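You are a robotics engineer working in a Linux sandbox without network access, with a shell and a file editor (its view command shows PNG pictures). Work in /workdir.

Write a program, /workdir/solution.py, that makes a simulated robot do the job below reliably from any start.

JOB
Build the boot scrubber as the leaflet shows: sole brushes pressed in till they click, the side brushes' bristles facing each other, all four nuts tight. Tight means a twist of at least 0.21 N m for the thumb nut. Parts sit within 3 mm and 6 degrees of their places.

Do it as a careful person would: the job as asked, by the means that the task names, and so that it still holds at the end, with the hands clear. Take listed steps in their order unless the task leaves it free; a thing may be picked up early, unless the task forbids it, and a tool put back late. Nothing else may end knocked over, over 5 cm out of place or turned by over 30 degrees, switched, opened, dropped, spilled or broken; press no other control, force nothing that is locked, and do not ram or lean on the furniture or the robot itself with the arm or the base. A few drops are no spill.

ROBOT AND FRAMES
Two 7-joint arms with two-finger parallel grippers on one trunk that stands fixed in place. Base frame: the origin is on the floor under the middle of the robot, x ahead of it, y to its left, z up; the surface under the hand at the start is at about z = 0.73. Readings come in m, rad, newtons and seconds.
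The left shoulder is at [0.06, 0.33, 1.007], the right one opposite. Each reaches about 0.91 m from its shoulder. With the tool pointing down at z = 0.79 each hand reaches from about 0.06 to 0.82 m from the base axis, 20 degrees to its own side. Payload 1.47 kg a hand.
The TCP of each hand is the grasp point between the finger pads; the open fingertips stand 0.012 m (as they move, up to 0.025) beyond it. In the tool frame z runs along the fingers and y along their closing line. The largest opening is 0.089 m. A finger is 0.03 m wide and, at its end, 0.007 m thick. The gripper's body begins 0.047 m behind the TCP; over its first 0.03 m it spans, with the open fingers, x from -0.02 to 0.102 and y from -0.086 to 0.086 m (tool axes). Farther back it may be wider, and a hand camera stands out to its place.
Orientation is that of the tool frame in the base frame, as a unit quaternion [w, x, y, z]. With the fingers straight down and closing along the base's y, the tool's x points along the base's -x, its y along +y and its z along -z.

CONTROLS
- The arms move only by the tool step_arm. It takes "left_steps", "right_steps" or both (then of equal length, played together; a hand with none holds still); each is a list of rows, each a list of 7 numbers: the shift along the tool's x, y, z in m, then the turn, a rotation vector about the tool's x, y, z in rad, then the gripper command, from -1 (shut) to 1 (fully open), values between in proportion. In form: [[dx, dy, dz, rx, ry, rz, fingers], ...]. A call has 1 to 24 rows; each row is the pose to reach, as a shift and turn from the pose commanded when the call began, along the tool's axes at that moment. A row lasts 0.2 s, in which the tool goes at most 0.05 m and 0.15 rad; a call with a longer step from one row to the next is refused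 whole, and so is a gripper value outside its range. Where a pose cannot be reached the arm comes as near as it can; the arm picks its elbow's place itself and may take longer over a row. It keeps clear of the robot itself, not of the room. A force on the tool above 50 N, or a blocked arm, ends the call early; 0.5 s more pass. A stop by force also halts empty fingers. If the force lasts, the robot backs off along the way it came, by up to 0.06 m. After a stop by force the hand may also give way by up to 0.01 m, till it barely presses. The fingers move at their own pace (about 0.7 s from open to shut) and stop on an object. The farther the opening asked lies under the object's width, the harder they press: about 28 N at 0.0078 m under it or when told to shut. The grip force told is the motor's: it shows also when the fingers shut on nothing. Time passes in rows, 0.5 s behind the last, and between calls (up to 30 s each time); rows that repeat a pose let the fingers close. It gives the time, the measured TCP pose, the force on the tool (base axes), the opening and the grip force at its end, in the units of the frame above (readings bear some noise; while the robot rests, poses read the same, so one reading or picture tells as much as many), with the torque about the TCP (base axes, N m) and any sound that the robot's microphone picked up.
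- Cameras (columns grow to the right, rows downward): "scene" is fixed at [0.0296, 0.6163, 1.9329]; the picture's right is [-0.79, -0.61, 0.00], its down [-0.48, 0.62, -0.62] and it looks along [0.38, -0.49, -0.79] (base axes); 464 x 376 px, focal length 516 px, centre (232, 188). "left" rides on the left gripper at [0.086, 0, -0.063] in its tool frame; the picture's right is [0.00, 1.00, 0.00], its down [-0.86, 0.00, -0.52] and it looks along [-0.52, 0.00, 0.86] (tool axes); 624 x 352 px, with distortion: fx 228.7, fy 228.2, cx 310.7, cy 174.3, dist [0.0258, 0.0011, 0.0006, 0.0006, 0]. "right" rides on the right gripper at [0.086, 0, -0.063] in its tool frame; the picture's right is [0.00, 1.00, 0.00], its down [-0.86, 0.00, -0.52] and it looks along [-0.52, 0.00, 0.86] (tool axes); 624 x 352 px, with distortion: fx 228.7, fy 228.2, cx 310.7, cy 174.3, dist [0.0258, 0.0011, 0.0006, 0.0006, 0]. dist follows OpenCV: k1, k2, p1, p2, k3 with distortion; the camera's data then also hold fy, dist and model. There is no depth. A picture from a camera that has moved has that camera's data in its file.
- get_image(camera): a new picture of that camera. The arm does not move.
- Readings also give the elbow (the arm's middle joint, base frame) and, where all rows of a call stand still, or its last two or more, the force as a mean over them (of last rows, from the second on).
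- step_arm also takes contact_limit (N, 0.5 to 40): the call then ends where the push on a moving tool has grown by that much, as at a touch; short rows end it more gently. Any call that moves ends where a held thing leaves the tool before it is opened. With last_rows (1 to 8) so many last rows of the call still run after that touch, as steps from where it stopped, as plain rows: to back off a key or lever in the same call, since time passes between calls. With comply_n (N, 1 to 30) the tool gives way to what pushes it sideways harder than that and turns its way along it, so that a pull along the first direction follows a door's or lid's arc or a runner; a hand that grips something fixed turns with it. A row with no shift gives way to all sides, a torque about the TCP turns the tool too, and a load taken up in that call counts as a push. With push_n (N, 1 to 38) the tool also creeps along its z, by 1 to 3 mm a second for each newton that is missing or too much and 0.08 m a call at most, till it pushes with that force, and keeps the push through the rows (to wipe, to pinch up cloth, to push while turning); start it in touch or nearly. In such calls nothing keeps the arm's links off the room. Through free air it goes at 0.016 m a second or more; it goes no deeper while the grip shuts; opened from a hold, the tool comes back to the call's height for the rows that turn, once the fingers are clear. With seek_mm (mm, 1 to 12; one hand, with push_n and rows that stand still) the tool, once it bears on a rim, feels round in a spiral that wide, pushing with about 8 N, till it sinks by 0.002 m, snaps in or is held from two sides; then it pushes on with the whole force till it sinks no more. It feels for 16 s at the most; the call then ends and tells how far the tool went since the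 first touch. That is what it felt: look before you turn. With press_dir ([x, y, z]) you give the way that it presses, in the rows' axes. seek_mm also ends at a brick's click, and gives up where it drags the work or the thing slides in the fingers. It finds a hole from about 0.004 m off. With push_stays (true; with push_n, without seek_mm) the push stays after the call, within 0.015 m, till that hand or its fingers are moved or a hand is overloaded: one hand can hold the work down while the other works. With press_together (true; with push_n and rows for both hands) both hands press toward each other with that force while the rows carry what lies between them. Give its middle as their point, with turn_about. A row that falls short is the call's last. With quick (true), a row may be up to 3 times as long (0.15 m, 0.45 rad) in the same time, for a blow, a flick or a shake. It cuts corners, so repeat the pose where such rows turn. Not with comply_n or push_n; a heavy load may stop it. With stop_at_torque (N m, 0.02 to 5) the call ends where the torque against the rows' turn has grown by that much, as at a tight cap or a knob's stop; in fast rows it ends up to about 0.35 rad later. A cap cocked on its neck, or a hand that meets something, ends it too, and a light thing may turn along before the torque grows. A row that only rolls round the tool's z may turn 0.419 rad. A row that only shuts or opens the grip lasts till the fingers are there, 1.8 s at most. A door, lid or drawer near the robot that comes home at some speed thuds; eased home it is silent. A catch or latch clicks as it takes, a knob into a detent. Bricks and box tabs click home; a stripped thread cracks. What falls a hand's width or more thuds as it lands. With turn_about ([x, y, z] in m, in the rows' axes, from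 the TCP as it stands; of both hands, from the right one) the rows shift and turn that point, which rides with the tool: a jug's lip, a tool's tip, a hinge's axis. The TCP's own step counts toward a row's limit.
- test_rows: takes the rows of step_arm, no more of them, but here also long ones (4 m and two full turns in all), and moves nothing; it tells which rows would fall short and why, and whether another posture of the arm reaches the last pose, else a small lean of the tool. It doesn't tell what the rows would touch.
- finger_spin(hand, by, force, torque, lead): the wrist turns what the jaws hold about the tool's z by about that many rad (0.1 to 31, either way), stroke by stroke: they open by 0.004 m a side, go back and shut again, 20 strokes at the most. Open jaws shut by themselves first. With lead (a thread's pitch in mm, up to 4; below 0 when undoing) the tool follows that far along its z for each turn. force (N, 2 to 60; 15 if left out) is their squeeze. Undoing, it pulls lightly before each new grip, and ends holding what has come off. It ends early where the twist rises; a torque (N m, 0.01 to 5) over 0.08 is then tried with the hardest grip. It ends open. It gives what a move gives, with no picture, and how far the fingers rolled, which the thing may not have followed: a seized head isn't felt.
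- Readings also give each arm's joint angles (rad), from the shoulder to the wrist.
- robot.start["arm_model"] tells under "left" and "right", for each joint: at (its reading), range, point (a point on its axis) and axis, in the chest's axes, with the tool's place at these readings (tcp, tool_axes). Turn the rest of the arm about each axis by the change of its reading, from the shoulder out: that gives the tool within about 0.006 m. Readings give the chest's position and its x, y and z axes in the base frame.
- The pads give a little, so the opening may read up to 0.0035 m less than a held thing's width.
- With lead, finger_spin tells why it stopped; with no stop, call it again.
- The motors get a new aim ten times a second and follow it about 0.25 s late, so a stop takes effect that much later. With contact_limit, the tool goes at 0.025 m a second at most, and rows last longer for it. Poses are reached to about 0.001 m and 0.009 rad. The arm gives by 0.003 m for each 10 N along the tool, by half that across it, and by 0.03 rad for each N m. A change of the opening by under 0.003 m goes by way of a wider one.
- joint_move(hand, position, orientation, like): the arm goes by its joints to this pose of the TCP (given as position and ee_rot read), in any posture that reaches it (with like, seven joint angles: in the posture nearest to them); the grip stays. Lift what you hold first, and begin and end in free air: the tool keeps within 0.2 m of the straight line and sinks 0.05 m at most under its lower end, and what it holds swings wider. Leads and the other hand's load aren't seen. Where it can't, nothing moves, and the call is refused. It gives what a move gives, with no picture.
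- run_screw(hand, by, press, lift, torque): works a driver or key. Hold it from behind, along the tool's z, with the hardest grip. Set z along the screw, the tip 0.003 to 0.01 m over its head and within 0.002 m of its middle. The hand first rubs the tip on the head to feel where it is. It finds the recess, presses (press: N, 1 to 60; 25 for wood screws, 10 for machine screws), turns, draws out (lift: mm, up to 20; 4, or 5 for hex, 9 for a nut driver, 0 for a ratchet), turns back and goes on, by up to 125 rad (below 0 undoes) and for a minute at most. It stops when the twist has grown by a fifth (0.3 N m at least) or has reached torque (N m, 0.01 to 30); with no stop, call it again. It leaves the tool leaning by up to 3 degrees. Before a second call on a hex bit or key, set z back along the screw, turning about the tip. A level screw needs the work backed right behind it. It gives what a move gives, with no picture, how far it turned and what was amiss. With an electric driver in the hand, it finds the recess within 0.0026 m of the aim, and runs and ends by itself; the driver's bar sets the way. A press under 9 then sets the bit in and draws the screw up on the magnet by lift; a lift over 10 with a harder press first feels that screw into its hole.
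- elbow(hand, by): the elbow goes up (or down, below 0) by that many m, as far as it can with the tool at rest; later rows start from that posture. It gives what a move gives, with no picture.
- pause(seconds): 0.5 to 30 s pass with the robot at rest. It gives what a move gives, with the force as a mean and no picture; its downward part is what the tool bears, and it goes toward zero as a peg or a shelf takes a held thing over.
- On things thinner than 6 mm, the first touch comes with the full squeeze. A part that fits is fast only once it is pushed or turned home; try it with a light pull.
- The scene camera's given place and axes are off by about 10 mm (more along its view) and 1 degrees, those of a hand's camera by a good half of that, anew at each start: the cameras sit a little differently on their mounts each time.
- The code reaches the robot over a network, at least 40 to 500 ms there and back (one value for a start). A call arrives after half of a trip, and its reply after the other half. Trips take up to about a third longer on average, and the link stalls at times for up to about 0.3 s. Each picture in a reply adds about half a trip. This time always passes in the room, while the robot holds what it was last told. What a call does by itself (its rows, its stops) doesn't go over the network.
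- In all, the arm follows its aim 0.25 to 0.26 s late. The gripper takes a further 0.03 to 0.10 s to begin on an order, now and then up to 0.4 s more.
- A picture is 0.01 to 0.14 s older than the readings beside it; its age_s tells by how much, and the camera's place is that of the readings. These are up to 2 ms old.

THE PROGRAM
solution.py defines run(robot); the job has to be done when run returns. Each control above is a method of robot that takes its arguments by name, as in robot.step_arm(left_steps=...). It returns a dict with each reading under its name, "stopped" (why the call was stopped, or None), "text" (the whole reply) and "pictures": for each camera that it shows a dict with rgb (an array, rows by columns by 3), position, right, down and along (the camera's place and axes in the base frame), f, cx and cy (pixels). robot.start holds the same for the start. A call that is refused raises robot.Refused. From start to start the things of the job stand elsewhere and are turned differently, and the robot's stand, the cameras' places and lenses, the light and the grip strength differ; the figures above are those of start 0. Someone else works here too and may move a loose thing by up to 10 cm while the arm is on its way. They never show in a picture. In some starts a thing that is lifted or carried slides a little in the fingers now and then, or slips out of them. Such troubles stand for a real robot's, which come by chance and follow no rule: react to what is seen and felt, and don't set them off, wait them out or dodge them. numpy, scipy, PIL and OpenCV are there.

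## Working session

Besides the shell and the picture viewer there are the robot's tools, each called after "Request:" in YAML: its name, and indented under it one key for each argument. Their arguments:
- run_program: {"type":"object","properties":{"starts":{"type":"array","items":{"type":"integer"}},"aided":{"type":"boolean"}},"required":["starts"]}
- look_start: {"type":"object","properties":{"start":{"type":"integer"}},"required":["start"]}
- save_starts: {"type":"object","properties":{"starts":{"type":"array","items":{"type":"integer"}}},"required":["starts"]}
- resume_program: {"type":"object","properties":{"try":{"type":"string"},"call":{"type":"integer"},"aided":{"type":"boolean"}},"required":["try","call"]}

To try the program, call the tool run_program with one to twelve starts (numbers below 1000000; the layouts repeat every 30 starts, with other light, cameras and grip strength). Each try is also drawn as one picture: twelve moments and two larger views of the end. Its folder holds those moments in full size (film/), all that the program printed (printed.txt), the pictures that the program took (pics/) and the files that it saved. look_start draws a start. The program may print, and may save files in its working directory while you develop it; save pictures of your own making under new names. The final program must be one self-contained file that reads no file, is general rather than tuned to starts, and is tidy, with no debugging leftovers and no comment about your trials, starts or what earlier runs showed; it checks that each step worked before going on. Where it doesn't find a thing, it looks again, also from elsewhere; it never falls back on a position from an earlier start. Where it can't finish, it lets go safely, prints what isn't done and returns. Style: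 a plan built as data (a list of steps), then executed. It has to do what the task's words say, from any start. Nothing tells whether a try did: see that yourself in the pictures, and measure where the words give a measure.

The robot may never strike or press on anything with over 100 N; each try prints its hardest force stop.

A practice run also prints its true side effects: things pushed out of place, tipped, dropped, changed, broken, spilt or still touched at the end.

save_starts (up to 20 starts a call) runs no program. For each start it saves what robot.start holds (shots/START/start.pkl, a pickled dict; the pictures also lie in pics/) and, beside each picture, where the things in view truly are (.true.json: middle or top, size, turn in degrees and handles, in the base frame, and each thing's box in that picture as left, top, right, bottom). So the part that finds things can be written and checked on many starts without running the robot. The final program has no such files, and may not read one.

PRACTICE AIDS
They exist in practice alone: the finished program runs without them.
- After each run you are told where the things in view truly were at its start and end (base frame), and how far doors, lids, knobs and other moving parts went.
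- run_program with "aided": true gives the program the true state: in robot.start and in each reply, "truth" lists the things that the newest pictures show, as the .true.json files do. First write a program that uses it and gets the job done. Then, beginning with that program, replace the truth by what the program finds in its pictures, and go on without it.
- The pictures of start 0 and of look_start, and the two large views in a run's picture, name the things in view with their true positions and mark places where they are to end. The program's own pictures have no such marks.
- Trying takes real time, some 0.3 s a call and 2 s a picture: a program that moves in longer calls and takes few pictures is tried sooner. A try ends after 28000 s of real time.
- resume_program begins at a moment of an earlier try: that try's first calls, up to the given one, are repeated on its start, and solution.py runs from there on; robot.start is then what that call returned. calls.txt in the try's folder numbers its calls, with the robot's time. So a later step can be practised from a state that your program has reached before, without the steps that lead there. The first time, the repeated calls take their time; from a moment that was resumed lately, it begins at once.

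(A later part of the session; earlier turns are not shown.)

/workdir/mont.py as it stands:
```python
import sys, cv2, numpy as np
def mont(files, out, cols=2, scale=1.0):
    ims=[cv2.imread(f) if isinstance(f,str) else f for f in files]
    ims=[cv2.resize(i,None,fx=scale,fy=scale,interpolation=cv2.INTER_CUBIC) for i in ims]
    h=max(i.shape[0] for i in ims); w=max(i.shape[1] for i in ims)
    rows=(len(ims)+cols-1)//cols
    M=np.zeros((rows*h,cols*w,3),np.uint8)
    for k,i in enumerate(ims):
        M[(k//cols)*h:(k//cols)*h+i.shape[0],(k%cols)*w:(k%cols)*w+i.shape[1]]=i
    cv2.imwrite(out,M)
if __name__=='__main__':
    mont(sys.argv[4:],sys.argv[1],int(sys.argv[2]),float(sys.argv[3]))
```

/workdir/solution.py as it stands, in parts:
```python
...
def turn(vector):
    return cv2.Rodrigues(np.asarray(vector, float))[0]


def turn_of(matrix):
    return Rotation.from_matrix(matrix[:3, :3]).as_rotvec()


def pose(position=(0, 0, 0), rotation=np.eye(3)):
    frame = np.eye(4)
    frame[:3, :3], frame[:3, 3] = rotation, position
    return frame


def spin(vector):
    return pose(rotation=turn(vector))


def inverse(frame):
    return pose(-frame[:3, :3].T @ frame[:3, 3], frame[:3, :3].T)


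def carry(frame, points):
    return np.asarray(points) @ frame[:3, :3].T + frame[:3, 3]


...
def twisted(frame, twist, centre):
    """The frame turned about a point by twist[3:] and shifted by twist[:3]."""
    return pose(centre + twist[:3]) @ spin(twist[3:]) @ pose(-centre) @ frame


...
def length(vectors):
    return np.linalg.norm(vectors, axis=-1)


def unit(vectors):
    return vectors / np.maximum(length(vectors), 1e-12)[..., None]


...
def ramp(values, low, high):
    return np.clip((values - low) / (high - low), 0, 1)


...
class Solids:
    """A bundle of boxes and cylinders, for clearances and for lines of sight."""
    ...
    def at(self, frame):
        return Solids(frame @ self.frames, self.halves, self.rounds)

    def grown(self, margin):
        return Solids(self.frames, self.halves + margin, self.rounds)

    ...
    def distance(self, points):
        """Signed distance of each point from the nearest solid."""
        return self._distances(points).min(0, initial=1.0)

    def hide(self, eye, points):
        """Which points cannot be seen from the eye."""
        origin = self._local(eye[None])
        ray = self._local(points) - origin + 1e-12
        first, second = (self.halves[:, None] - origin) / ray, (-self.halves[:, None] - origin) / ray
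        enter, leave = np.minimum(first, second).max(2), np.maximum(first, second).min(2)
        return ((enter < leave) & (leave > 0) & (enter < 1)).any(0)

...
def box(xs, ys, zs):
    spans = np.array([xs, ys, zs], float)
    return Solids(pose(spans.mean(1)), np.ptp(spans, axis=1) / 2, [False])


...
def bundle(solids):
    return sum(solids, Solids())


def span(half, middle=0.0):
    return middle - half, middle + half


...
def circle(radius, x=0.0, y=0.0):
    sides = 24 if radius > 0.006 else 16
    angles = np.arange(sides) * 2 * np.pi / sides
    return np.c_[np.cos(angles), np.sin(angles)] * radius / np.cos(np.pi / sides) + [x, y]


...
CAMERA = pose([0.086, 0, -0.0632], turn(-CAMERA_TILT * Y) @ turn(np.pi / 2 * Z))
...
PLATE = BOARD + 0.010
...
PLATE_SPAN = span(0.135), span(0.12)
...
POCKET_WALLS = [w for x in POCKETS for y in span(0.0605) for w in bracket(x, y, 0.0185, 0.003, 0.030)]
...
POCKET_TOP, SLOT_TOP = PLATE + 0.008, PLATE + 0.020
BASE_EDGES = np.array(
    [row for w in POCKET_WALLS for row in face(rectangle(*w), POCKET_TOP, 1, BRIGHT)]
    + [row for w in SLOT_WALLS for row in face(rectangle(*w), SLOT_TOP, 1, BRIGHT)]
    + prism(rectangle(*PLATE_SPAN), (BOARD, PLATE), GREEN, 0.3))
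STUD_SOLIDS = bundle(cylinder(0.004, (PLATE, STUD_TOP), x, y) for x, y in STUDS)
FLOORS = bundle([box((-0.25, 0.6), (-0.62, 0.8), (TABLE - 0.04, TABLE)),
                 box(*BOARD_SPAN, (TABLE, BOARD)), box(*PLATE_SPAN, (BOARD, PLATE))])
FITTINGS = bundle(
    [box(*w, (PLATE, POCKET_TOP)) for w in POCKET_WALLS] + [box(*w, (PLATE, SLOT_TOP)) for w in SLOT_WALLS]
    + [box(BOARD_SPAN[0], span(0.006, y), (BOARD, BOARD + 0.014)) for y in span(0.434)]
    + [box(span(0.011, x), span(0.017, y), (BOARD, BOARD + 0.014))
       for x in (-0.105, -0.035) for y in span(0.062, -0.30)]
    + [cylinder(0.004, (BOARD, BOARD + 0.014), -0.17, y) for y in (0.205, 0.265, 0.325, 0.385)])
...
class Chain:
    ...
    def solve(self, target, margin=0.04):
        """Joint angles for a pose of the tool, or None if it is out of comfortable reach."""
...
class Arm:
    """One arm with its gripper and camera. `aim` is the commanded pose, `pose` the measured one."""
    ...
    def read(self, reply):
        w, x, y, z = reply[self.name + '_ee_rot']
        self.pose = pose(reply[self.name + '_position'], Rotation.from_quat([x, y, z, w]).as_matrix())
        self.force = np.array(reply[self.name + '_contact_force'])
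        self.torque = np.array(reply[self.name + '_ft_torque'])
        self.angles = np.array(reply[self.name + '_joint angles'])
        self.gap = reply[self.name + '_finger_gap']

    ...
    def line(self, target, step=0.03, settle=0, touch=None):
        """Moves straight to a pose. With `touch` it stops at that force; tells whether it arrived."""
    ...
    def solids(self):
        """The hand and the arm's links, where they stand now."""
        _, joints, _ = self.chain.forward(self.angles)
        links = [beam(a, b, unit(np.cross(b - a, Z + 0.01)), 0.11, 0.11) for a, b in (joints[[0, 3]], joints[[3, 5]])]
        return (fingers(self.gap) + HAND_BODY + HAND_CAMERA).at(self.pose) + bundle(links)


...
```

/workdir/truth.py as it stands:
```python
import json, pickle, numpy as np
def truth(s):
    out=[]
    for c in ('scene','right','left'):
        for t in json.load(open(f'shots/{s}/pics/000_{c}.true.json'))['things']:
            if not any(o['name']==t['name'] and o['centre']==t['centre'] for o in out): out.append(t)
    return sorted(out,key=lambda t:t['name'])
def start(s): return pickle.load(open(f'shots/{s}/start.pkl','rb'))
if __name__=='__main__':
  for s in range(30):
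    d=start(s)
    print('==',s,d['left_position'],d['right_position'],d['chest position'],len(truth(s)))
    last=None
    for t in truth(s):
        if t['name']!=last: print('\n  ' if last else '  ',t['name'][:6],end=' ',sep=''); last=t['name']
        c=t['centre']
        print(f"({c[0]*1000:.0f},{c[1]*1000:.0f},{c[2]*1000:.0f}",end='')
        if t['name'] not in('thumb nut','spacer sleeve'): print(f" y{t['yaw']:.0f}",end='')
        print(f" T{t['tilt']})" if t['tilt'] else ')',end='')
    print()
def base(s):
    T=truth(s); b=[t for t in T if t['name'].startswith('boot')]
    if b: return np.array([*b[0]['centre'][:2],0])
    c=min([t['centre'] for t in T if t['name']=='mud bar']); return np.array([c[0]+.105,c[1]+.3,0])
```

Request:
run_program:
  starts: [0,1,2,3,4,5,6,7,8,9,10,11]
  aided: true

```text
start 0: the program ran to its end; ended at 57 s after 42 calls; force stops 0; side effects: none; picture: runs/008_start0/film.png
truly, at the start (base frame, m): spacer sleeve middle [0.369, 0.091, 0.764], turned -116.0 degrees; spacer sleeve middle [0.36, 0.04, 0.764], turned 126.0 degrees; spacer sleeve middle [0.7, 0.249, 0.764], turned 79.0 degrees; spacer sleeve middle [0.581, 0.184, 0.764], turned 35.0 degrees; side brush middle [0.598, -0.285, 0.762], turned 0.0 degrees; mud bar middle [0.46, -0.305, 0.766], turned -90.0 degrees; side brush middle [0.748, -0.34, 0.755], turned 173.0 degrees; mud bar middle [0.53, -0.305, 0.766], turned -90.0 degrees; sole brush middle [0.48, 0.275, 0.762], turned -90.0 degrees; sole brush middle [0.565, 0.275, 0.762], turned -90.0 degrees; sole brush middle [0.65, 0.275, 0.762], turned -90.0 degrees; thumb nut middle [0.394, -0.468, 0.738], turned 166.0 degrees; thumb nut middle [0.466, -0.165, 0.75], turned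 -122.0 degrees; thumb nut middle [0.415, -0.191, 0.75], turned 0.0 degrees; thumb nut middle [0.407, -0.35, 0.75], turned 51.0 degrees; boot scrubber base middle [0.565, -0.005, 0.796], turned -90.0 degrees
truly, at the end (base frame, m): spacer sleeve middle [0.369, 0.091, 0.764], turned -116.0 degrees; spacer sleeve middle [0.36, 0.04, 0.764], turned 126.0 degrees; spacer sleeve middle [0.7, 0.249, 0.764], turned 79.0 degrees; spacer sleeve middle [0.581, 0.184, 0.764], turned 35.0 degrees; side brush middle [0.598, -0.285, 0.762], turned 0.0 degrees; mud bar middle [0.46, -0.305, 0.766], turned -90.0 degrees; side brush middle [0.748, -0.34, 0.755], turned 173.0 degrees; mud bar middle [0.53, -0.305, 0.766], turned -90.0 degrees; sole brush middle [0.48, 0.275, 0.762], turned -90.0 degrees; sole brush middle [0.565, 0.275, 0.762], turned -90.0 degrees; sole brush middle [0.65, 0.275, 0.762], turned -90.0 degrees; thumb nut middle [0.394, -0.468, 0.738], turned 166.0 degrees; thumb nut middle [0.466, -0.165, 0.75], turned -122.0 degrees; thumb nut middle [0.415, -0.191, 0.75], turned 0.0 degrees; thumb nut middle [0.407, -0.35, 0.75], turned 51.0 degrees

start 1: the program ran to its end; ended at 55 s after 42 calls; force stops 0; side effects: none; picture: runs/008_start1/film.png
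truly, at the start (base frame, m): spacer sleeve middle [0.62, 0.219, 0.764], turned -127.0 degrees; spacer sleeve middle [0.29, 0.161, 0.752], turned 142.0 degrees; spacer sleeve middle [0.378, 0.222, 0.764], turned 50.0 degrees; spacer sleeve middle [0.35, 0.162, 0.764], turned -31.0 degrees; side brush middle [0.548, -0.235, 0.762], turned 0.0 degrees; mud bar middle [0.41, -0.255, 0.766], turned -90.0 degrees; side brush middle [0.702, -0.278, 0.758], turned 73.0 degrees; mud bar middle [0.48, -0.255, 0.766], turned -90.0 degrees; sole brush middle [0.43, 0.325, 0.762], turned -90.0 degrees; sole brush middle [0.515, 0.325, 0.762], turned -90.0 degrees; sole brush middle [0.6, 0.325, 0.762], turned -90.0 degrees; thumb nut middle [0.376, -0.298, 0.75], turned 89.0 degrees; thumb nut middle [0.285, -0.341, 0.738], turned -58.0 degrees; thumb nut middle [0.404, -0.36, 0.75], turned 26.0 degrees; thumb nut middle [0.32, -0.152, 0.75], turned -32.0 degrees; boot scrubber base middle [0.515, 0.045, 0.796], turned -90.0 degrees
truly, at the end (base frame, m): spacer sleeve middle [0.62, 0.219, 0.764], turned -127.0 degrees; spacer sleeve middle [0.29, 0.161, 0.752], turned 142.0 degrees; spacer sleeve middle [0.378, 0.222, 0.764], turned 50.0 degrees; spacer sleeve middle [0.35, 0.162, 0.764], turned -31.0 degrees; side brush middle [0.548, -0.235, 0.762], turned 0.0 degrees; mud bar middle [0.41, -0.255, 0.766], turned -90.0 degrees; side brush middle [0.702, -0.278, 0.758], turned 73.0 degrees; mud bar middle [0.48, -0.255, 0.766], turned -90.0 degrees; sole brush middle [0.43, 0.325, 0.762], turned -90.0 degrees; sole brush middle [0.515, 0.325, 0.762], turned -90.0 degrees; sole brush middle [0.6, 0.325, 0.762], turned -90.0 degrees; thumb nut middle [0.376, -0.298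, 0.75], turned 89.0 degrees; thumb nut middle [0.285, -0.341, 0.738], turned -58.0 degrees; thumb nut middle [0.404, -0.36, 0.75], turned 26.0 degrees; thumb nut middle [0.32, -0.152, 0.75], turned -32.0 degrees

start 2: the program ran to its end; ended at 70 s after 42 calls; force stops 0; side effects: none; picture: runs/008_start2/film.png
truly, at the start (base frame, m): spacer sleeve middle [0.239, 0.251, 0.752], turned 11.0 degrees; spacer sleeve middle [0.344, 0.02, 0.764], turned 2.0 degrees; spacer sleeve middle [0.567, 0.041, 0.764], turned 79.0 degrees; spacer sleeve middle [0.327, 0.061, 0.764], turned -92.0 degrees; side brush middle [0.498, -0.435, 0.762], turned 0.0 degrees; mud bar middle [0.36, -0.455, 0.766], turned -90.0 degrees; side brush middle [0.667, -0.491, 0.757], turned -126.0 degrees; mud bar middle [0.43, -0.455, 0.766], turned -90.0 degrees; sole brush middle [0.38, 0.125, 0.762], turned -90.0 degrees; sole brush middle [0.449, 0.023, 0.762], turned -6.0 degrees; sole brush middle [0.578, 0.087, 0.762], turned 178.0 degrees; thumb nut middle [0.44, -0.317, 0.75], turned -77.0 degrees; thumb nut middle [0.265, -0.517, 0.75], turned -48.0 degrees; thumb nut middle [0.533, -0.564, 0.75], turned -77.0 degrees; thumb nut middle [0.384, -0.319, 0.75], turned -72.0 degrees; boot scrubber base middle [0.465, -0.155, 0.796], turned -90.0 degrees
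truly, at the end (base frame, m): spacer sleeve middle [0.239, 0.251, 0.752], turned 11.0 degrees; spacer sleeve middle [0.344, 0.02, 0.764], turned 2.0 degrees; spacer sleeve middle [0.567, 0.041, 0.764], turned 79.0 degrees; spacer sleeve middle [0.327, 0.061, 0.764], turned -92.0 degrees; side brush middle [0.498, -0.435, 0.762], turned 0.0 degrees; mud bar middle [0.36, -0.455, 0.766], turned -90.0 degrees; side brush middle [0.667, -0.491, 0.757], turned -126.0 degrees; mud bar middle [0.43, -0.455, 0.766], turned -90.0 degrees; sole brush middle [0.38, 0.125, 0.762], turned -90.0 degrees; sole brush middle [0.449, 0.023, 0.762], turned -6.0 degrees; sole brush middle [0.578, 0.087, 0.762], turned 178.0 degrees; thumb nut middle [0.44, -0.317, 0.75], turned -77.0 degrees; thumb nut middle [0.265, -0.517, 0.75], turned -48.0 degrees; thumb nut middle [0.533, -0.564, 0.75], turned -77.0 degrees; thumb nut middle [0.384, -0.319, 0.75], turned -72.0 degrees; blue work board middle [0.43, -0.155, 0.743], turned -90.0 degrees

start 3: the program ran to its end; ended at 67 s after 42 calls; force stops 0; side effects: none; picture: runs/008_start3/film.png
truly, at the start (base frame, m): spacer sleeve middle [0.617, 0.231, 0.764], turned 63.0 degrees; spacer sleeve middle [0.333, 0.212, 0.752], turned 153.0 degrees; spacer sleeve middle [0.566, 0.198, 0.764], turned -65.0 degrees; spacer sleeve middle [0.459, 0.238, 0.764], turned -167.0 degrees; side brush middle [0.598, -0.235, 0.762], turned 0.0 degrees; mud bar middle [0.46, -0.255, 0.766], turned -90.0 degrees; side brush middle [0.734, -0.297, 0.759], turned -39.0 degrees; mud bar middle [0.53, -0.255, 0.766], turned -90.0 degrees; sole brush middle [0.48, 0.325, 0.762], turned -90.0 degrees; sole brush middle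 [0.565, 0.325, 0.762], turned -90.0 degrees; sole brush middle [0.65, 0.325, 0.762], turned -90.0 degrees; thumb nut middle [0.339, 0.087, 0.74], turned -69.0 degrees; thumb nut middle [0.424, -0.284, 0.75], turned 75.0 degrees; thumb nut middle [0.395, -0.102, 0.75], turned 137.0 degrees; thumb nut middle [0.375, -0.006, 0.75], turned 176.0 degrees; boot scrubber base middle [0.565, 0.045, 0.796], turned -90.0 degrees
truly, at the end (base frame, m): spacer sleeve middle [0.617, 0.231, 0.764], turned 63.0 degrees; spacer sleeve middle [0.566, 0.198, 0.764], turned -65.0 degrees; spacer sleeve middle [0.459, 0.238, 0.764], turned -167.0 degrees; side brush middle [0.598, -0.235, 0.762], turned 0.0 degrees; mud bar middle [0.46, -0.255, 0.766], turned -90.0 degrees; side brush middle [0.734, -0.297, 0.759], turned -39.0 degrees; mud bar middle [0.53, -0.255, 0.766], turned -90.0 degrees; sole brush middle [0.48, 0.325, 0.762], turned -90.0 degrees; sole brush middle [0.565, 0.325, 0.762], turned -90.0 degrees; sole brush middle [0.65, 0.325, 0.762], turned -90.0 degrees; thumb nut middle [0.424, -0.284, 0.75], turned 75.0 degrees; thumb nut middle [0.395, -0.102, 0.75], turned 137.0 degrees; thumb nut middle [0.375, -0.006, 0.75], turned 176.0 degrees

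start 4: the program ran to its end; ended at 65 s after 42 calls; force stops 0; side effects: none; picture: runs/008_start4/film.png
truly, at the start (base frame, m): spacer sleeve middle [0.381, 0.131, 0.764], turned -110.0 degrees; spacer sleeve middle [0.311, 0.102, 0.764], turned -178.0 degrees; spacer sleeve middle [0.234, 0.173, 0.752], turned 128.0 degrees; spacer sleeve middle [0.507, 0.161, 0.764], turned 81.0 degrees; side brush middle [0.498, -0.335, 0.762], turned 0.0 degrees; mud bar middle [0.36, -0.355, 0.766], turned -90.0 degrees; side brush middle [0.584, -0.335, 0.762], turned 0.0 degrees; mud bar middle [0.43, -0.355, 0.766], turned -90.0 degrees; sole brush middle [0.38, 0.225, 0.762], turned -90.0 degrees; sole brush middle [0.465, 0.225, 0.762], turned -90.0 degrees; sole brush middle [0.55, 0.225, 0.762], turned -90.0 degrees; thumb nut middle [0.321, -0.231, 0.75], turned -73.0 degrees; thumb nut middle [0.273, -0.105, 0.75], turned 4.0 degrees; thumb nut middle [0.254, -0.517, 0.738], turned 85.0 degrees; thumb nut middle [0.232, -0.303, 0.744], turned -97.0 degrees; boot scrubber base middle [0.465, -0.055, 0.796], turned -90.0 degrees
truly, at the end (base frame, m): spacer sleeve middle [0.381, 0.131, 0.764], turned -110.0 degrees; spacer sleeve middle [0.311, 0.102, 0.764], turned -178.0 degrees; spacer sleeve middle [0.234, 0.173, 0.752], turned 128.0 degrees; spacer sleeve middle [0.507, 0.161, 0.764], turned 81.0 degrees; side brush middle [0.498, -0.335, 0.762], turned 0.0 degrees; mud bar middle [0.36, -0.355, 0.766], turned -90.0 degrees; side brush middle [0.584, -0.335, 0.762], turned 0.0 degrees; mud bar middle [0.43, -0.355, 0.766], turned -90.0 degrees; sole brush middle [0.38, 0.225, 0.762], turned -90.0 degrees; sole brush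 middle [0.465, 0.225, 0.762], turned -90.0 degrees; sole brush middle [0.55, 0.225, 0.762], turned -90.0 degrees; thumb nut middle [0.321, -0.231, 0.75], turned -73.0 degrees; thumb nut middle [0.273, -0.105, 0.75], turned 4.0 degrees; thumb nut middle [0.254, -0.517, 0.738], turned 85.0 degrees; thumb nut middle [0.232, -0.303, 0.744], turned -97.0 degrees

start 5: the program ran to its end; ended at 73 s after 42 calls; force stops 0; side effects: none; picture: runs/008_start5/film.png
truly, at the start (base frame, m): spacer sleeve middle [0.571, 0.096, 0.764], turned 93.0 degrees; spacer sleeve middle [0.231, 0.019, 0.752], turned 162.0 degrees; spacer sleeve middle [0.275, -0.005, 0.764], turned 180.0 degrees; spacer sleeve middle [0.275, 0.032, 0.764], turned -1.0 degrees; side brush middle [0.5, -0.396, 0.762], turned -170.0 degrees; mud bar middle [0.36, -0.405, 0.766], turned -90.0 degrees; side brush middle [0.677, -0.376, 0.757], turned -97.0 degrees; mud bar middle [0.43, -0.405, 0.766], turned -90.0 degrees; sole brush middle [0.38, 0.175, 0.762], turned -90.0 degrees; sole brush middle [0.465, 0.175, 0.762], turned -90.0 degrees; sole brush middle [0.395, 0.064, 0.762], turned 176.0 degrees; thumb nut middle [0.237, -0.178, 0.74], turned 74.0 degrees; thumb nut middle [0.357, -0.259, 0.75], turned -114.0 degrees; thumb nut middle [0.304, -0.375, 0.75], turned -176.0 degrees; thumb nut middle [0.292, -0.237, 0.75], turned -128.0 degrees; boot scrubber base middle [0.465, -0.105, 0.796], turned -90.0 degrees
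truly, at the end (base frame, m): spacer sleeve middle [0.571, 0.096, 0.764], turned 93.0 degrees; spacer sleeve middle [0.231, 0.019, 0.752], turned 162.0 degrees; spacer sleeve middle [0.275, -0.005, 0.764], turned 180.0 degrees; spacer sleeve middle [0.275, 0.032, 0.764], turned -1.0 degrees; side brush middle [0.5, -0.396, 0.762], turned -170.0 degrees; mud bar middle [0.36, -0.405, 0.766], turned -90.0 degrees; side brush middle [0.677, -0.376, 0.757], turned -97.0 degrees; mud bar middle [0.43, -0.405, 0.766], turned -90.0 degrees; sole brush middle [0.38, 0.175, 0.762], turned -90.0 degrees; sole brush middle [0.465, 0.175, 0.762], turned -90.0 degrees; sole brush middle [0.395, 0.064, 0.762], turned 176.0 degrees; thumb nut middle [0.237, -0.178, 0.74], turned 74.0 degrees; thumb nut middle [0.357, -0.259, 0.75], turned -114.0 degrees; thumb nut middle [0.304, -0.375, 0.75], turned -176.0 degrees; thumb nut middle [0.292, -0.237, 0.75], turned -128.0 degrees; blue work board middle [0.43, -0.105, 0.743], turned -90.0 degrees

start 6: the program ran to its end; ended at 77 s after 42 calls; force stops 0; side effects: none; picture: runs/008_start6/film.png
truly, at the start (base frame, m): spacer sleeve middle [0.377, 0.13, 0.764], turned 62.0 degrees; spacer sleeve middle [0.34, 0.09, 0.764], turned -72.0 degrees; spacer sleeve middle [0.421, 0.129, 0.764], turned -172.0 degrees; spacer sleeve middle [0.43, 0.064, 0.764], turned -43.0 degrees; side brush middle [0.475, -0.396, 0.762], turned -1.0 degrees; mud bar middle [0.36, -0.405, 0.766], turned -90.0 degrees; side brush middle [0.603, -0.431, 0.762], turned -159.0 degrees; mud bar middle [0.43, -0.405, 0.766], turned -90.0 degrees; sole brush middle [0.256, -0.081, 0.762], turned -92.0 degrees; sole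 brush middle [0.465, 0.175, 0.762], turned -90.0 degrees; sole brush middle [0.55, 0.175, 0.762], turned -90.0 degrees; thumb nut middle [0.259, -0.231, 0.75], turned -78.0 degrees; thumb nut middle [0.348, -0.261, 0.75], turned -149.0 degrees; thumb nut middle [0.345, -0.575, 0.738], turned -36.0 degrees; thumb nut middle [0.274, -0.424, 0.75], turned -116.0 degrees; boot scrubber base middle [0.465, -0.105, 0.796], turned -90.0 degrees
truly, at the end (base frame, m): spacer sleeve middle [0.377, 0.13, 0.764], turned 62.0 degrees; spacer sleeve middle [0.34, 0.09, 0.764], turned -72.0 degrees; spacer sleeve middle [0.421, 0.129, 0.764], turned -172.0 degrees; spacer sleeve middle [0.43, 0.064, 0.764], turned -43.0 degrees; side brush middle [0.475, -0.396, 0.762], turned -1.0 degrees; mud bar middle [0.36, -0.405, 0.766], turned -90.0 degrees; side brush middle [0.603, -0.431, 0.762], turned -159.0 degrees; mud bar middle [0.43, -0.405, 0.766], turned -90.0 degrees; sole brush middle [0.256, -0.081, 0.762], turned -92.0 degrees; sole brush middle [0.465, 0.175, 0.762], turned -90.0 degrees; sole brush middle [0.55, 0.175, 0.762], turned -90.0 degrees; thumb nut middle [0.259, -0.231, 0.75], turned -78.0 degrees; thumb nut middle [0.348, -0.261, 0.75], turned -149.0 degrees; thumb nut middle [0.345, -0.575, 0.738], turned -36.0 degrees; thumb nut middle [0.274, -0.424, 0.75], turned -116.0 degrees; blue work board middle [0.43, -0.105, 0.743], turned -90.0 degrees

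start 7: the program ran to its end; ended at 64 s after 42 calls; force stops 0; side effects: none; picture: runs/008_start7/film.png
truly, at the start (base frame, m): spacer sleeve middle [0.361, 0.119, 0.764], turned -114.0 degrees; spacer sleeve middle [0.34, 0.342, 0.752], turned 165.0 degrees; spacer sleeve middle [0.451, 0.212, 0.764], turned 144.0 degrees; spacer sleeve middle [0.354, 0.197, 0.764], turned -58.0 degrees; side brush middle [0.598, -0.235, 0.762], turned 0.0 degrees; mud bar middle [0.46, -0.255, 0.766], turned -90.0 degrees; side brush middle [0.754, -0.294, 0.758], turned -86.0 degrees; mud bar middle [0.53, -0.255, 0.766], turned -90.0 degrees; sole brush middle [0.48, 0.325, 0.762], turned -90.0 degrees; sole brush middle [0.565, 0.325, 0.762], turned -90.0 degrees; sole brush middle [0.65, 0.325, 0.762], turned -90.0 degrees; thumb nut middle [0.387, 0.022, 0.75], turned 117.0 degrees; thumb nut middle [0.53, -0.114, 0.75], turned -158.0 degrees; thumb nut middle [0.394, -0.208, 0.75], turned -15.0 degrees; thumb nut middle [0.668, -0.187, 0.75], turned -39.0 degrees; boot scrubber base middle [0.565, 0.045, 0.796], turned -90.0 degrees
truly, at the end (base frame, m): spacer sleeve middle [0.34, 0.342, 0.752], turned 165.0 degrees; side brush middle [0.598, -0.235, 0.762], turned 0.0 degrees; mud bar middle [0.46, -0.255, 0.766], turned -90.0 degrees; side brush middle [0.754, -0.294, 0.758], turned -86.0 degrees; mud bar middle [0.53, -0.255, 0.766], turned -90.0 degrees; sole brush middle [0.48, 0.325, 0.762], turned -90.0 degrees; sole brush middle [0.565, 0.325, 0.762], turned -90.0 degrees; sole brush middle [0.65, 0.325, 0.762], turned -90.0 degrees; thumb nut middle [0.387, 0.022, 0.75], turned 117.0 degrees; thumb nut middle [0.53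, -0.114, 0.75], turned -158.0 degrees; thumb nut middle [0.394, -0.208, 0.75], turned -15.0 degrees; thumb nut middle [0.668, -0.187, 0.75], turned -39.0 degrees

start 8: the program ran to its end; ended at 68 s after 42 calls; force stops 0; side effects: none; picture: runs/008_start8/film.png
truly, at the start (base frame, m): spacer sleeve middle [0.352, -0.176, 0.764], turned -44.0 degrees; spacer sleeve middle [0.406, 0.059, 0.764], turned -55.0 degrees; spacer sleeve middle [0.379, 0.017, 0.764], turned 81.0 degrees; spacer sleeve middle [0.333, 0.165, 0.752], turned -63.0 degrees; side brush middle [0.598, -0.435, 0.762], turned 0.0 degrees; mud bar middle [0.46, -0.455, 0.766], turned -90.0 degrees; side brush middle [0.736, -0.468, 0.759], turned -51.0 degrees; mud bar middle [0.53, -0.455, 0.766], turned -90.0 degrees; sole brush middle [0.48, 0.125, 0.762], turned -90.0 degrees; sole brush middle [0.565, 0.125, 0.762], turned -90.0 degrees; sole brush middle [0.564, 0.023, 0.762], turned 169.0 degrees; thumb nut middle [0.387, -0.102, 0.75], turned 86.0 degrees; thumb nut middle [0.334, -0.525, 0.744], turned -98.0 degrees; thumb nut middle [0.471, -0.347, 0.75], turned 80.0 degrees; thumb nut middle [0.416, -0.559, 0.75], turned -128.0 degrees; boot scrubber base middle [0.565, -0.155, 0.796], turned -90.0 degrees
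truly, at the end (base frame, m): spacer sleeve middle [0.352, -0.176, 0.764], turned -44.0 degrees; spacer sleeve middle [0.406, 0.059, 0.764], turned -55.0 degrees; spacer sleeve middle [0.379, 0.017, 0.764], turned 81.0 degrees; spacer sleeve middle [0.333, 0.165, 0.752], turned -63.0 degrees; side brush middle [0.598, -0.435, 0.762], turned 0.0 degrees; mud bar middle [0.46, -0.455, 0.766], turned -90.0 degrees; side brush middle [0.736, -0.468, 0.759], turned -51.0 degrees; mud bar middle [0.53, -0.455, 0.766], turned -90.0 degrees; sole brush middle [0.48, 0.125, 0.762], turned -90.0 degrees; sole brush middle [0.565, 0.125, 0.762], turned -90.0 degrees; sole brush middle [0.564, 0.023, 0.762], turned 169.0 degrees; thumb nut middle [0.387, -0.102, 0.75], turned 86.0 degrees; thumb nut middle [0.334, -0.525, 0.744], turned -98.0 degrees; thumb nut middle [0.471, -0.347, 0.75], turned 80.0 degrees; thumb nut middle [0.416, -0.559, 0.75], turned -128.0 degrees; blue work board middle [0.53, -0.155, 0.743], turned -90.0 degrees

start 9: the program ran to its end; ended at 79 s after 42 calls; force stops 0; side effects: none; picture: runs/008_start9/film.png
truly, at the start (base frame, m): spacer sleeve middle [0.339, 0.13, 0.752], turned 64.0 degrees; spacer sleeve middle [0.671, 0.022, 0.764], turned -137.0 degrees; spacer sleeve middle [0.389, -0.142, 0.764], turned 130.0 degrees; spacer sleeve middle [0.362, -0.004, 0.764], turned 15.0 degrees; side brush middle [0.598, -0.435, 0.762], turned 0.0 degrees; mud bar middle [0.46, -0.455, 0.766], turned -90.0 degrees; side brush middle [0.688, -0.405, 0.762], turned -178.0 degrees; mud bar middle [0.53, -0.455, 0.766], turned -90.0 degrees; sole brush middle [0.464, 0.042, 0.762], turned 91.0 degrees; sole brush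 middle [0.565, 0.125, 0.762], turned -90.0 degrees; sole brush middle [0.65, 0.125, 0.762], turned -90.0 degrees; thumb nut middle [0.437, -0.323, 0.75], turned 148.0 degrees; thumb nut middle [0.335, -0.186, 0.738], turned -26.0 degrees; thumb nut middle [0.537, -0.329, 0.75], turned 74.0 degrees; thumb nut middle [0.389, -0.408, 0.75], turned -155.0 degrees; boot scrubber base middle [0.565, -0.155, 0.796], turned -90.0 degrees
truly, at the end (base frame, m): spacer sleeve middle [0.339, 0.13, 0.752], turned 64.0 degrees; spacer sleeve middle [0.671, 0.022, 0.764], turned -137.0 degrees; spacer sleeve middle [0.389, -0.142, 0.764], turned 130.0 degrees; spacer sleeve middle [0.362, -0.004, 0.764], turned 15.0 degrees; side brush middle [0.598, -0.435, 0.762], turned 0.0 degrees; mud bar middle [0.46, -0.455, 0.766], turned -90.0 degrees; side brush middle [0.688, -0.405, 0.762], turned -178.0 degrees; mud bar middle [0.53, -0.455, 0.766], turned -90.0 degrees; sole brush middle [0.464, 0.042, 0.762], turned 91.0 degrees; sole brush middle [0.565, 0.125, 0.762], turned -90.0 degrees; sole brush middle [0.65, 0.125, 0.762], turned -90.0 degrees; thumb nut middle [0.437, -0.323, 0.75], turned 148.0 degrees; thumb nut middle [0.335, -0.186, 0.738], turned -26.0 degrees; thumb nut middle [0.537, -0.329, 0.75], turned 74.0 degrees; thumb nut middle [0.389, -0.408, 0.75], turned -155.0 degrees; blue work board middle [0.53, -0.155, 0.743], turned -90.0 degrees

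start 10: the program ran to its end; ended at 57 s after 42 calls; force stops 0; side effects: none; picture: runs/008_start10/film.png
truly, at the start (base frame, m): spacer sleeve middle [0.283, 0.282, 0.764], turned -171.0 degrees; spacer sleeve middle [0.233, 0.492, 0.752], turned -29.0 degrees; spacer sleeve middle [0.468, 0.216, 0.764], turned 171.0 degrees; spacer sleeve middle [0.336, 0.247, 0.764], turned 170.0 degrees; side brush middle [0.498, -0.235, 0.762], turned 0.0 degrees; mud bar middle [0.36, -0.255, 0.766], turned -90.0 degrees; side brush middle [0.638, -0.27, 0.759], turned 94.0 degrees; mud bar middle [0.43, -0.255, 0.766], turned -90.0 degrees; sole brush middle [0.38, 0.325, 0.762], turned -90.0 degrees; sole brush middle [0.266, 0.152, 0.762], turned 61.0 degrees; sole brush middle [0.55, 0.325, 0.762], turned -90.0 degrees; thumb nut middle [0.299, -0.429, 0.738], turned 118.0 degrees; thumb nut middle [0.392, -0.11, 0.75], turned 89.0 degrees; thumb nut middle [0.344, -0.357, 0.75], turned 82.0 degrees; thumb nut middle [0.271, -0.365, 0.75], turned -53.0 degrees; boot scrubber base middle [0.465, 0.045, 0.796], turned -90.0 degrees
truly, at the end (base frame, m): spacer sleeve middle [0.283, 0.282, 0.764], turned -171.0 degrees; spacer sleeve middle [0.233, 0.492, 0.752], turned -29.0 degrees; spacer sleeve middle [0.468, 0.216, 0.764], turned 171.0 degrees; spacer sleeve middle [0.336, 0.247, 0.764], turned 170.0 degrees; side brush middle [0.498, -0.235, 0.762], turned 0.0 degrees; mud bar middle [0.36, -0.255, 0.766], turned -90.0 degrees; side brush middle [0.638, -0.27, 0.759], turned 94.0 degrees; mud bar middle [0.43, -0.255, 0.766], turned -90.0 degrees; sole brush middle [0.38, 0.325, 0.762], turned -90.0 degrees; sole brush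 middle [0.266, 0.152, 0.762], turned 61.0 degrees; sole brush middle [0.55, 0.325, 0.762], turned -90.0 degrees; thumb nut middle [0.299, -0.429, 0.738], turned 118.0 degrees; thumb nut middle [0.392, -0.11, 0.75], turned 89.0 degrees; thumb nut middle [0.344, -0.357, 0.75], turned 82.0 degrees; thumb nut middle [0.271, -0.365, 0.75], turned -53.0 degrees

start 11: the program ran to its end; ended at 73 s after 42 calls; force stops 0; side effects: none; picture: runs/008_start11/film.png
truly, at the start (base frame, m): spacer sleeve middle [0.309, 0.184, 0.764], turned 5.0 degrees; spacer sleeve middle [0.441, 0.097, 0.764], turned 134.0 degrees; spacer sleeve middle [0.335, 0.138, 0.764], turned 90.0 degrees; spacer sleeve middle [0.38, 0.089, 0.764], turned -166.0 degrees; side brush middle [0.276, -0.093, 0.762], turned -174.0 degrees; mud bar middle [0.36, -0.355, 0.766], turned -90.0 degrees; side brush middle [0.629, -0.394, 0.76], turned 131.0 degrees; mud bar middle [0.43, -0.355, 0.766], turned -90.0 degrees; sole brush middle [0.38, 0.225, 0.762], turned -90.0 degrees; sole brush middle [0.465, 0.225, 0.762], turned -90.0 degrees; sole brush middle [0.55, 0.225, 0.762], turned -90.0 degrees; thumb nut middle [0.485, -0.377, 0.75], turned 18.0 degrees; thumb nut middle [0.406, -0.251, 0.75], turned 82.0 degrees; thumb nut middle [0.469, -0.448, 0.75], turned -157.0 degrees; thumb nut middle [0.314, -0.234, 0.75], turned -177.0 degrees; boot scrubber base middle [0.465, -0.055, 0.796], turned -90.0 degrees
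truly, at the end (base frame, m): spacer sleeve middle [0.309, 0.184, 0.764], turned 5.0 degrees; spacer sleeve middle [0.441, 0.097, 0.764], turned 134.0 degrees; spacer sleeve middle [0.335, 0.138, 0.764], turned 90.0 degrees; spacer sleeve middle [0.38, 0.089, 0.764], turned -166.0 degrees; side brush middle [0.276, -0.093, 0.762], turned -174.0 degrees; mud bar middle [0.36, -0.355, 0.766], turned -90.0 degrees; side brush middle [0.629, -0.394, 0.76], turned 131.0 degrees; mud bar middle [0.43, -0.355, 0.766], turned -90.0 degrees; sole brush middle [0.38, 0.225, 0.762], turned -90.0 degrees; sole brush middle [0.465, 0.225, 0.762], turned -90.0 degrees; sole brush middle [0.55, 0.225, 0.762], turned -90.0 degrees; thumb nut middle [0.485, -0.377, 0.75], turned 18.0 degrees; thumb nut middle [0.406, -0.251, 0.75], turned 82.0 degrees; thumb nut middle [0.469, -0.448, 0.75], turned -157.0 degrees; thumb nut middle [0.314, -0.234, 0.75], turned -177.0 degrees
```

```bash
cd /workdir/src; cat > s2_vision.py <<'E'


# ----------------------------------------------------------------------------------- vision

BOARD_BLUE = np.array([88, 108, 136], np.float32)


class View:
    """A picture from a hand's camera, with what the robot itself hides in it."""

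    def __init__(self, arm, picture, robot_solids):
        self.arm, self.raw, self.blockers = arm, np.asarray(picture['rgb']), robot_solids
        axes = Rotation.from_matrix(np.c_[picture['right'], picture['down'], picture['along']]).as_matrix()
        self.tool = pose(picture['position'], axes) @ inverse(CAMERA)
        self.focal = np.array([picture['f'], picture['fy']])
        self.centre = np.array([picture['cx'], picture['cy']]) - 0.5
        self.lens = picture['dist']
        self.rgb = self.raw.astype(np.float32) * arm.gain

    @property
    def camera(self):
        return self.tool @ self.arm.mount

    def project(self, points):
        """Pixels of the points, and whether each lies within the picture."""
        local = carry(inverse(self.camera), points)
        x, y = np.moveaxis(local[..., :2] / np.maximum(local[..., 2:], 1e-3), -1, 0)
        k1, k2, p1, p2, _ = self.lens
        square = x * x + y * y
        radial = 1 + square * (k1 + k2 * square)
        bent = np.stack([x * radial + 2 * p1 * x * y + p2 * (square + 2 * x * x),
                         y * radial + 2 * p2 * x * y + p1 * (square + 2 * y * y)], -1)
        pixels = np.clip(bent * self.focal + self.centre, -1e4, 1e4)
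        inside = (local[..., 2] > 0.015) & ((pixels > 2) & (pixels < np.array(self.raw.shape[1::-1]) - 3)).all(-1)
        return pixels, inside

    def colours(self, pixels):
        return cv2.remap(self.rgb, pixels.astype(np.float32), None, cv2.INTER_LINEAR, borderMode=cv2.BORDER_REPLICATE)

    def from_above(self, grid):
        """The picture laid on a level grid of points, and how much each point counts."""
        pixels, inside = self.project(grid)
        eye, coarse = self.camera[:3, 3], grid[::4, ::4]
        hidden = self.blockers.grown(0.003).hide(eye, coarse.reshape(-1, 3)).reshape(coarse.shape[:2])
        hidden = hidden.repeat(4, 0).repeat(4, 1)[:grid.shape[0], :grid.shape[1]]
        return self.colours(pixels), ((inside & ~hidden) * ramp(length(grid - eye), 0.6, 0.4)).astype(np.float32)

    def match(self, edges, frame, reach, own=Solids(), others=Solids()):
        """Seeks the model's visible edges in the picture, `reach` metres to either side.

        Returns the edge points, the pixels that each moves across its edge per metre, the offsets
        found in pixels (nan where there is no edge) and the weights.
        """
        eye = self.camera[:3, 3]
        points = carry(frame, edges[:, :3])
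        tangent, out, first, second = np.moveaxis(edges[:, 3:15].reshape(-1, 4, 3) @ frame[:3, :3].T, 1, 0)
        sight = unit(eye - points)
        front, back = (first * sight).sum(1), (second * sight).sum(1)
        pixels, inside = self.project(points)
        index = np.flatnonzero(inside & np.where(second.any(1), front * back < 0, front > 0.2))
        outside = points[index] + 0.0015 * out[index] + 0.002 * sight[index]
        index = index[~(self.blockers.grown(0.0015) + others + own.at(frame).grown(-0.0005)).hide(eye, outside)]
        if not len(index):
            return np.zeros((0, 3)), np.zeros((0, 3)), np.zeros(0), np.zeros(0)
        points, pixels = points[index], pixels[index]
        rates = np.stack([self.project(points + 1e-4 * axis)[0] - pixels for axis in np.eye(3)], -1) / 1e-4
        along = np.einsum('nij,nj->ni', rates, tangent[index])
        normal = unit(along[:, ::-1] * [1, -1])
        normal *= np.sign(np.einsum('ni,nij,nj->n', normal, rates, out[index]))[:, None]
        rates = np.einsum('ni,nij->nj', normal, rates)

        spread = np.clip(reach * length(rates), 1.5, 14)
        steps = np.arange(-np.ceil(spread.max()) - 3, np.ceil(spread.max()) + 3.1, 0.5)
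        colours = self.colours(pixels[:, None] + steps[None, :, None] * normal[:, None])
        profile = (colours * edges[index, None, 15:18]).sum(2)
        drop = -5 * ndimage.gaussian_filter1d(profile, 1.4, axis=1, order=1)
        peaks = (drop > np.roll(drop, 1, 1)) & (drop >= np.roll(drop, -1, 1)) & (np.abs(steps) <= spread[:, None])
        merit = np.where(peaks, drop * np.exp(-0.7 * (steps / spread[:, None]) ** 2), 0)
        rows, best = np.arange(len(index)), np.clip(merit.argmax(1), 1, len(steps) - 2)
        before, top, after = (drop[rows, best + k] for k in (-1, 0, 1))
        offsets = steps[best] + 0.25 * (before - after) / np.minimum(before - 2 * top + after, -1e-6)
        offsets[(merit[rows, best] <= 0) | (top < 11)] = np.nan
        weights = edges[index, 18] * np.minimum(length(along) / 500, 1)
        return points, rates, offsets, weights


def twist_rates(points, rates, centre):
    return np.c_[rates, np.cross(points - centre, rates)]


def robust_step(jacobian, offsets, weights, scale, stiffness, pull):
    """A least-squares step that ignores outliers and is drawn toward `pull` by `stiffness`."""
    found = ~np.isnan(offsets)
    jacobian, offsets, weights = jacobian[found], offsets[found], weights[found]
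    step = np.zeros(len(pull))
    for _ in range(4):
        trust = weights / (1 + ((offsets - jacobian @ step) / scale) ** 2)
        weighted = jacobian.T * trust
        step = np.linalg.solve(weighted @ jacobian + stiffness, weighted @ offsets + stiffness @ pull)
    return step


def stiffness_of(spreads, axes=np.eye(3)):
    """How firmly a pose is known: three shifts and three turns along the given axes."""
    both = np.kron(np.eye(2), axes)
    return both @ np.diag(np.array(spreads, float) ** -2) @ both.T


def agreement(offsets, weights):
    """The share of the expected edges that the pictures show, and how many were expected."""
    close = np.nan_to_num(np.exp(-0.5 * (offsets / 0.8) ** 2))
    return float(close @ weights / (weights.sum() + 2)), float(weights.sum())


def fit(views, edges, frame, centre, stiffness, reaches, own=Solids(), others=Solids()):
    """Moves a model onto its edges in the pictures. Returns its pose, agreement and evidence."""
    start = frame

    def matches(reach):
        return [np.concatenate(column) for column in zip(*(v.match(edges, frame, reach, own, others) for v in views))]

    for reach in reaches:
        points, rates, offsets, weights = matches(reach)
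        middle = carry(frame, centre)
        pull = np.r_[carry(start, centre) - middle, turn_of(start[:3, :3] @ frame[:3, :3].T)]
        step = robust_step(twist_rates(points, rates, middle), offsets, weights, max(0.5, 350 * reach), stiffness, pull)
        frame = twisted(frame, step, middle)
    return (frame, *agreement(*matches(0.002)[2:]))


def level_grid(frame, xs, ys, z, pitch):
    x, y = np.meshgrid(np.arange(*xs, pitch), np.arange(*ys, pitch), indexing='ij')
    return carry(frame, np.stack([x, y, np.full(x.shape, z)], -1))


def channels(rgb):
    return (*np.moveaxis(rgb, -1, 0), rgb.sum(-1) + 30)


def is_green(rgb):
    red, green, blue, total = channels(rgb)
    return ramp((green - red) / total, 0.05, 0.09) * ramp((green - blue) / total, 0.0, 0.04)


def white_balance(views):
    """The gains that give the work board its usual blue."""
    pixels = np.concatenate([view.raw.reshape(-1, 3) for view in views]).astype(np.float32)
    red, green, blue = pixels.T
    board = (blue > 1.12 * green) & (blue > 1.3 * red) & (blue > 50)
    return BOARD_BLUE / np.median(pixels[board], 0) if board.sum() > 2000 else np.ones(3, np.float32)


def find_plate(views):
    """The station's frame, roughly, from the base's green plate; None if that is not in view."""
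    pitch = 0.004
    grid = level_grid(np.eye(4), (0.1, 1.0), (-0.6, 0.6), PLATE, pitch)
    layers = [view.from_above(grid) for view in views]
    votes = sum((is_green(rgb) - 0.4) * weight for rgb, weight in layers)
    votes /= np.maximum(sum(weight for _, weight in layers), 1)
    offsets = level_grid(np.eye(4), span(0.2), span(0.2), 0, pitch)
    best, found = 0.2, None
    for yaw in np.arange(-0.4, 0.41, 0.04):
        local = np.abs(offsets @ turn(yaw * Z))
        plate = (local[..., 0] < PLATE_SPAN[0][1]) & (local[..., 1] < PLATE_SPAN[1][1])
        score = cv2.filter2D(votes, -1, plate / plate.sum(), borderType=cv2.BORDER_CONSTANT)
        if score.max() > best:
            best = score.max()
            found = pose(grid.reshape(-1, 3)[score.argmax()] * [1, 1, 0], turn(yaw * Z))
    return found


def find_brackets(view, station):
    """The station's frame shifted and turned so that the base's bright brackets match one picture."""
    pitch, room = 0.001, 0.026
    rgb, weight = view.from_above(level_grid(station, span(0.085 + room), span(0.07 + room), POCKET_TOP, pitch))
    white = rgb.min(2)
    ridges = np.clip(white - cv2.GaussianBlur(white, (0, 0), 4), -40, 40) * weight
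    best = None
    for yaw in np.arange(-0.06, 0.061, 0.02):
        points = level_grid(spin(-yaw * Z), span(0.085), span(0.07), 0, pitch)
        walls = bundle(box(*wall, span(1)) for wall in POCKET_WALLS).distance(points.reshape(-1, 3)) < 0
        score = cv2.matchTemplate(ridges, walls.reshape(points.shape[:2]).astype(np.float32), cv2.TM_CCORR)
        shift = np.array(np.unravel_index(score.argmax(), score.shape)) * pitch - room
        if best is None or score.max() > best[0]:
            best = score.max(), station @ pose([*shift, 0], turn(yaw * Z))
    return best[1]


def calibrate(arms, views, station):
    """Fits the station's frame and the cameras' mounts together. Returns it and each arm's agreement."""
    guesses = [find_brackets(view, station) for view in views]
    station = pose(np.median([guess[:3, 3] for guess in guesses], 0),
                   turn(np.median([turn_of(guess) for guess in guesses], 0)))
    stiffness = np.diag(np.array([1, 1, 1e-6, 1e-6, 1e-6, 1] + [0.02] * 6 * len(arms)) ** -2.0)
    for reach in (0.003, 0.003, 0.003, 0.002, 0.0015, 0.001, 0.001):
        blocks, seen = [], {arm: [] for arm in arms}
        for view, guess in zip(views, guesses or [station] * len(views)):
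            points, rates, offsets, weights = view.match(BASE_EDGES, guess, reach, others=STUD_SOLIDS.at(guess))
            offsets = offsets + (rates * (points - carry(station @ inverse(guess), points))).sum(1)
            jacobian = np.zeros((len(points), len(stiffness)))
            jacobian[:, :6] = twist_rates(points, rates, station[:3, 3])
            column = 6 + 6 * arms.index(view.arm)
            own_axes = np.kron(np.eye(2), view.camera[:3, :3])
            jacobian[:, column:column + 6] = -twist_rates(points, rates, view.camera[:3, 3]) @ own_axes
            blocks.append((jacobian, offsets, weights))
            seen[view.arm].append((offsets, weights))
        step = robust_step(*map(np.concatenate, zip(*blocks)), 5 if guesses else 300 * reach,
                           stiffness, np.zeros(len(stiffness)))
        station, guesses = twisted(station, step[:6], station[:3, 3]), None
        for arm, change in zip(arms, step[6:].reshape(-1, 6)):
            arm.mount = arm.mount @ pose(change[:3], turn(change[3:]))
    return station, [agreement(*map(np.concatenate, zip(*seen[arm])))[0] for arm in arms]
E
cd ..; cat > build.py <<'E'
import sys
core=['s1_geometry','s2_vision','s3_arm','s4_parts','s5_plan','s6_work']
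import os
def text(names): return ''.join(open(f'/workdir/src/{n}.py').read() for n in names if os.path.exists(f'/workdir/src/{n}.py'))
open('/workdir/core.py','w').write(text(core))
if __name__=='__main__' and len(sys.argv)>1:
    open('/workdir/solution.py','w').write(text(core+[a for a in sys.argv[1:] if a!='final']))
E
cat > off.py <<'E'
import build
from core import *
import pickle,glob,time
from mont import mont
np.set_printoptions(suppress=True,linewidth=200,precision=4)
def load(folder):
    log=pickle.load(open(f'{folder}/rec.pkl','rb'))
    for name,kw,rep,t in log:
        for p in rep.get('pictures',{}).values(): p['rgb']=cv2.imdecode(p['rgb'],1)
    return log
def views_of(folder):
    log=load(folder)
    class R: start=log[0][2]
    arms=[Arm(R,n) for n in ('left','right')]; out=[]; tag='start'
    for i,(name,kw,rep,t) in enumerate(log):
        if name=='note': tag=kw[0]; continue
        if 'left_position' in rep:
            for a in arms: a.read(rep)
        for a in arms:
            if a.name in rep['pictures']:
                v=View(a,rep['pictures'][a.name],arms[0].solids()+arms[1].solids()); v.tag=tag; v.truth=rep.get('truth'); v.i=i; v.gap=a.gap; out.append(v)
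    for a in arms:
        a.gain=white_balance([v for v in out if v.arm is a and v.tag in('cal','start')])
    for v in out: v.rgb=v.raw.astype('f4')*v.arm.gain
    return arms,out,log
def draw(v,items,scale=2,reach=.002):
    im=cv2.resize(np.clip(v.rgb,0,255).astype('u1')[...,::-1],None,fx=scale,fy=scale,interpolation=cv2.INTER_CUBIC)
    for edges,T,own,others in items:
        P,g,o,w=v.match(edges,T,reach,own,others)
        if not len(P): continue
        for u,oo in zip(v.project(P)[0],o):
            cv2.circle(im,tuple(np.round(((u+.5)*scale-.5)*16).astype(int)),12,(0,0,255) if np.isnan(oo) else (0,255,0) if abs(oo)<1 else (0,255,255),-1,cv2.LINE_AA,4)
    return im
def wire(im,v,solids,scale=2,col=(255,0,255)):
    for F,h in zip(solids.frames,solids.halves):
        C=np.array(list(itertools.product((-1,1),repeat=3)))
        for a,b in itertools.combinations(C,2):
            if np.abs(a-b).sum()==2:
                u,ok=v.project(carry(F,np.linspace(a,b,8)*h))
                for k in range(7):
                    if ok[k] and ok[k+1]: cv2.line(im,tuple(((u[k]+.5)*scale-.5).round().astype(int)),tuple(((u[k+1]+.5)*scale-.5).round().astype(int)),col,1,cv2.LINE_AA)
    return im
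E
cat > t_cal.py <<'E'
from off import *
from truth import base
import sys
for s in range(12):
    arms,vs,log=views_of(f'runs/008_start{s}'); t=time.time()
    S=find_plate([v for v in vs if v.tag=='start']); t1=time.time()-t
    cal=[v for v in vs if v.tag=='cal']
    S2,ag=calibrate(arms,cal,S)
    print(s,'coarse',((S[:3,3]-base(s))*1e3).round(1),turn_of(S)[2].round(2),'fine',((S2[:3,3]-base(s))*1e3).round(2),(turn_of(S2)[2]*1e3).round(1),np.round(ag,2),'t %.1f %.1f'%(t1,time.time()-t))
    for a in arms:
        d=inverse(CAMERA)@a.mount; E=[]
        for v in vs:
            if v.arm is a and v.tag in('cal','survey'):
                F,sc,n=fit([v],BASE_EDGES,S2,np.array([0,0,PLATE]),stiffness_of([.01,.01,1e-6,1e-6,1e-6,.05]),(.002,.001),others=STUD_SOLIDS.at(S2))
                if n>100: E.append(((F[:2,3]-S2[:2,3])*1e3).round(1).tolist())
        if s<4: print('    ',(d[:3,3]*1e3).round(1),(turn_of(d)*1e3).round(1),E)
    pickle.dump((S2,[a.mount for a in arms]),open(f'runs/008_start{s}/cal.pkl','wb'))
    if s==0:
        mont([wire(draw(v,[(BASE_EDGES,S2,Solids(),STUD_SOLIDS.at(S2))],1.5),v,(FITTINGS+FLOORS+STUD_SOLIDS).at(S2) if v.tag=='survey' else v.blockers,1.5) for v in [cal[0],cal[5],vs[7],vs[19]]],'v/a.png',2)
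E
python t_cal.py
```

```text
Traceback (most recent call last):
  File "/workdir/t_cal.py", line 8, in <module>
    S2,ag=calibrate(arms,cal,S)
          ~~~~~~~~~^^^^^^^^^^^^
  File "/workdir/core.py", line 532, in calibrate
    guesses = [find_brackets(view, station) for view in views]
               ~~~~~~~~~~~~~^^^^^^^^^^^^^^^
  File "/workdir/core.py", line 516, in find_brackets
    rgb, weight = view.from_above(level_grid(station, span(0.085 + room), span(0.07 + room), POCKET_TOP, pitch))
                                  ~~~~~~~~~~^^^^^^^^^^^^^^^^^^^^^^^^^^^^^^^^^^^^^^^^^^^^^^^^^^^^^^^^^^^^^^^^^^^
  File "/workdir/core.py", line 474, in level_grid
    return carry(frame, np.stack([x, y, np.full(x.shape, z)], -1))
  File "/workdir/core.py", line 48, in carry
    return np.asarray(points) @ frame[:3, :3].T + frame[:3, 3]
                                ~~~~~^^^^^^^^
TypeError: 'NoneType' object is not subscriptable
```

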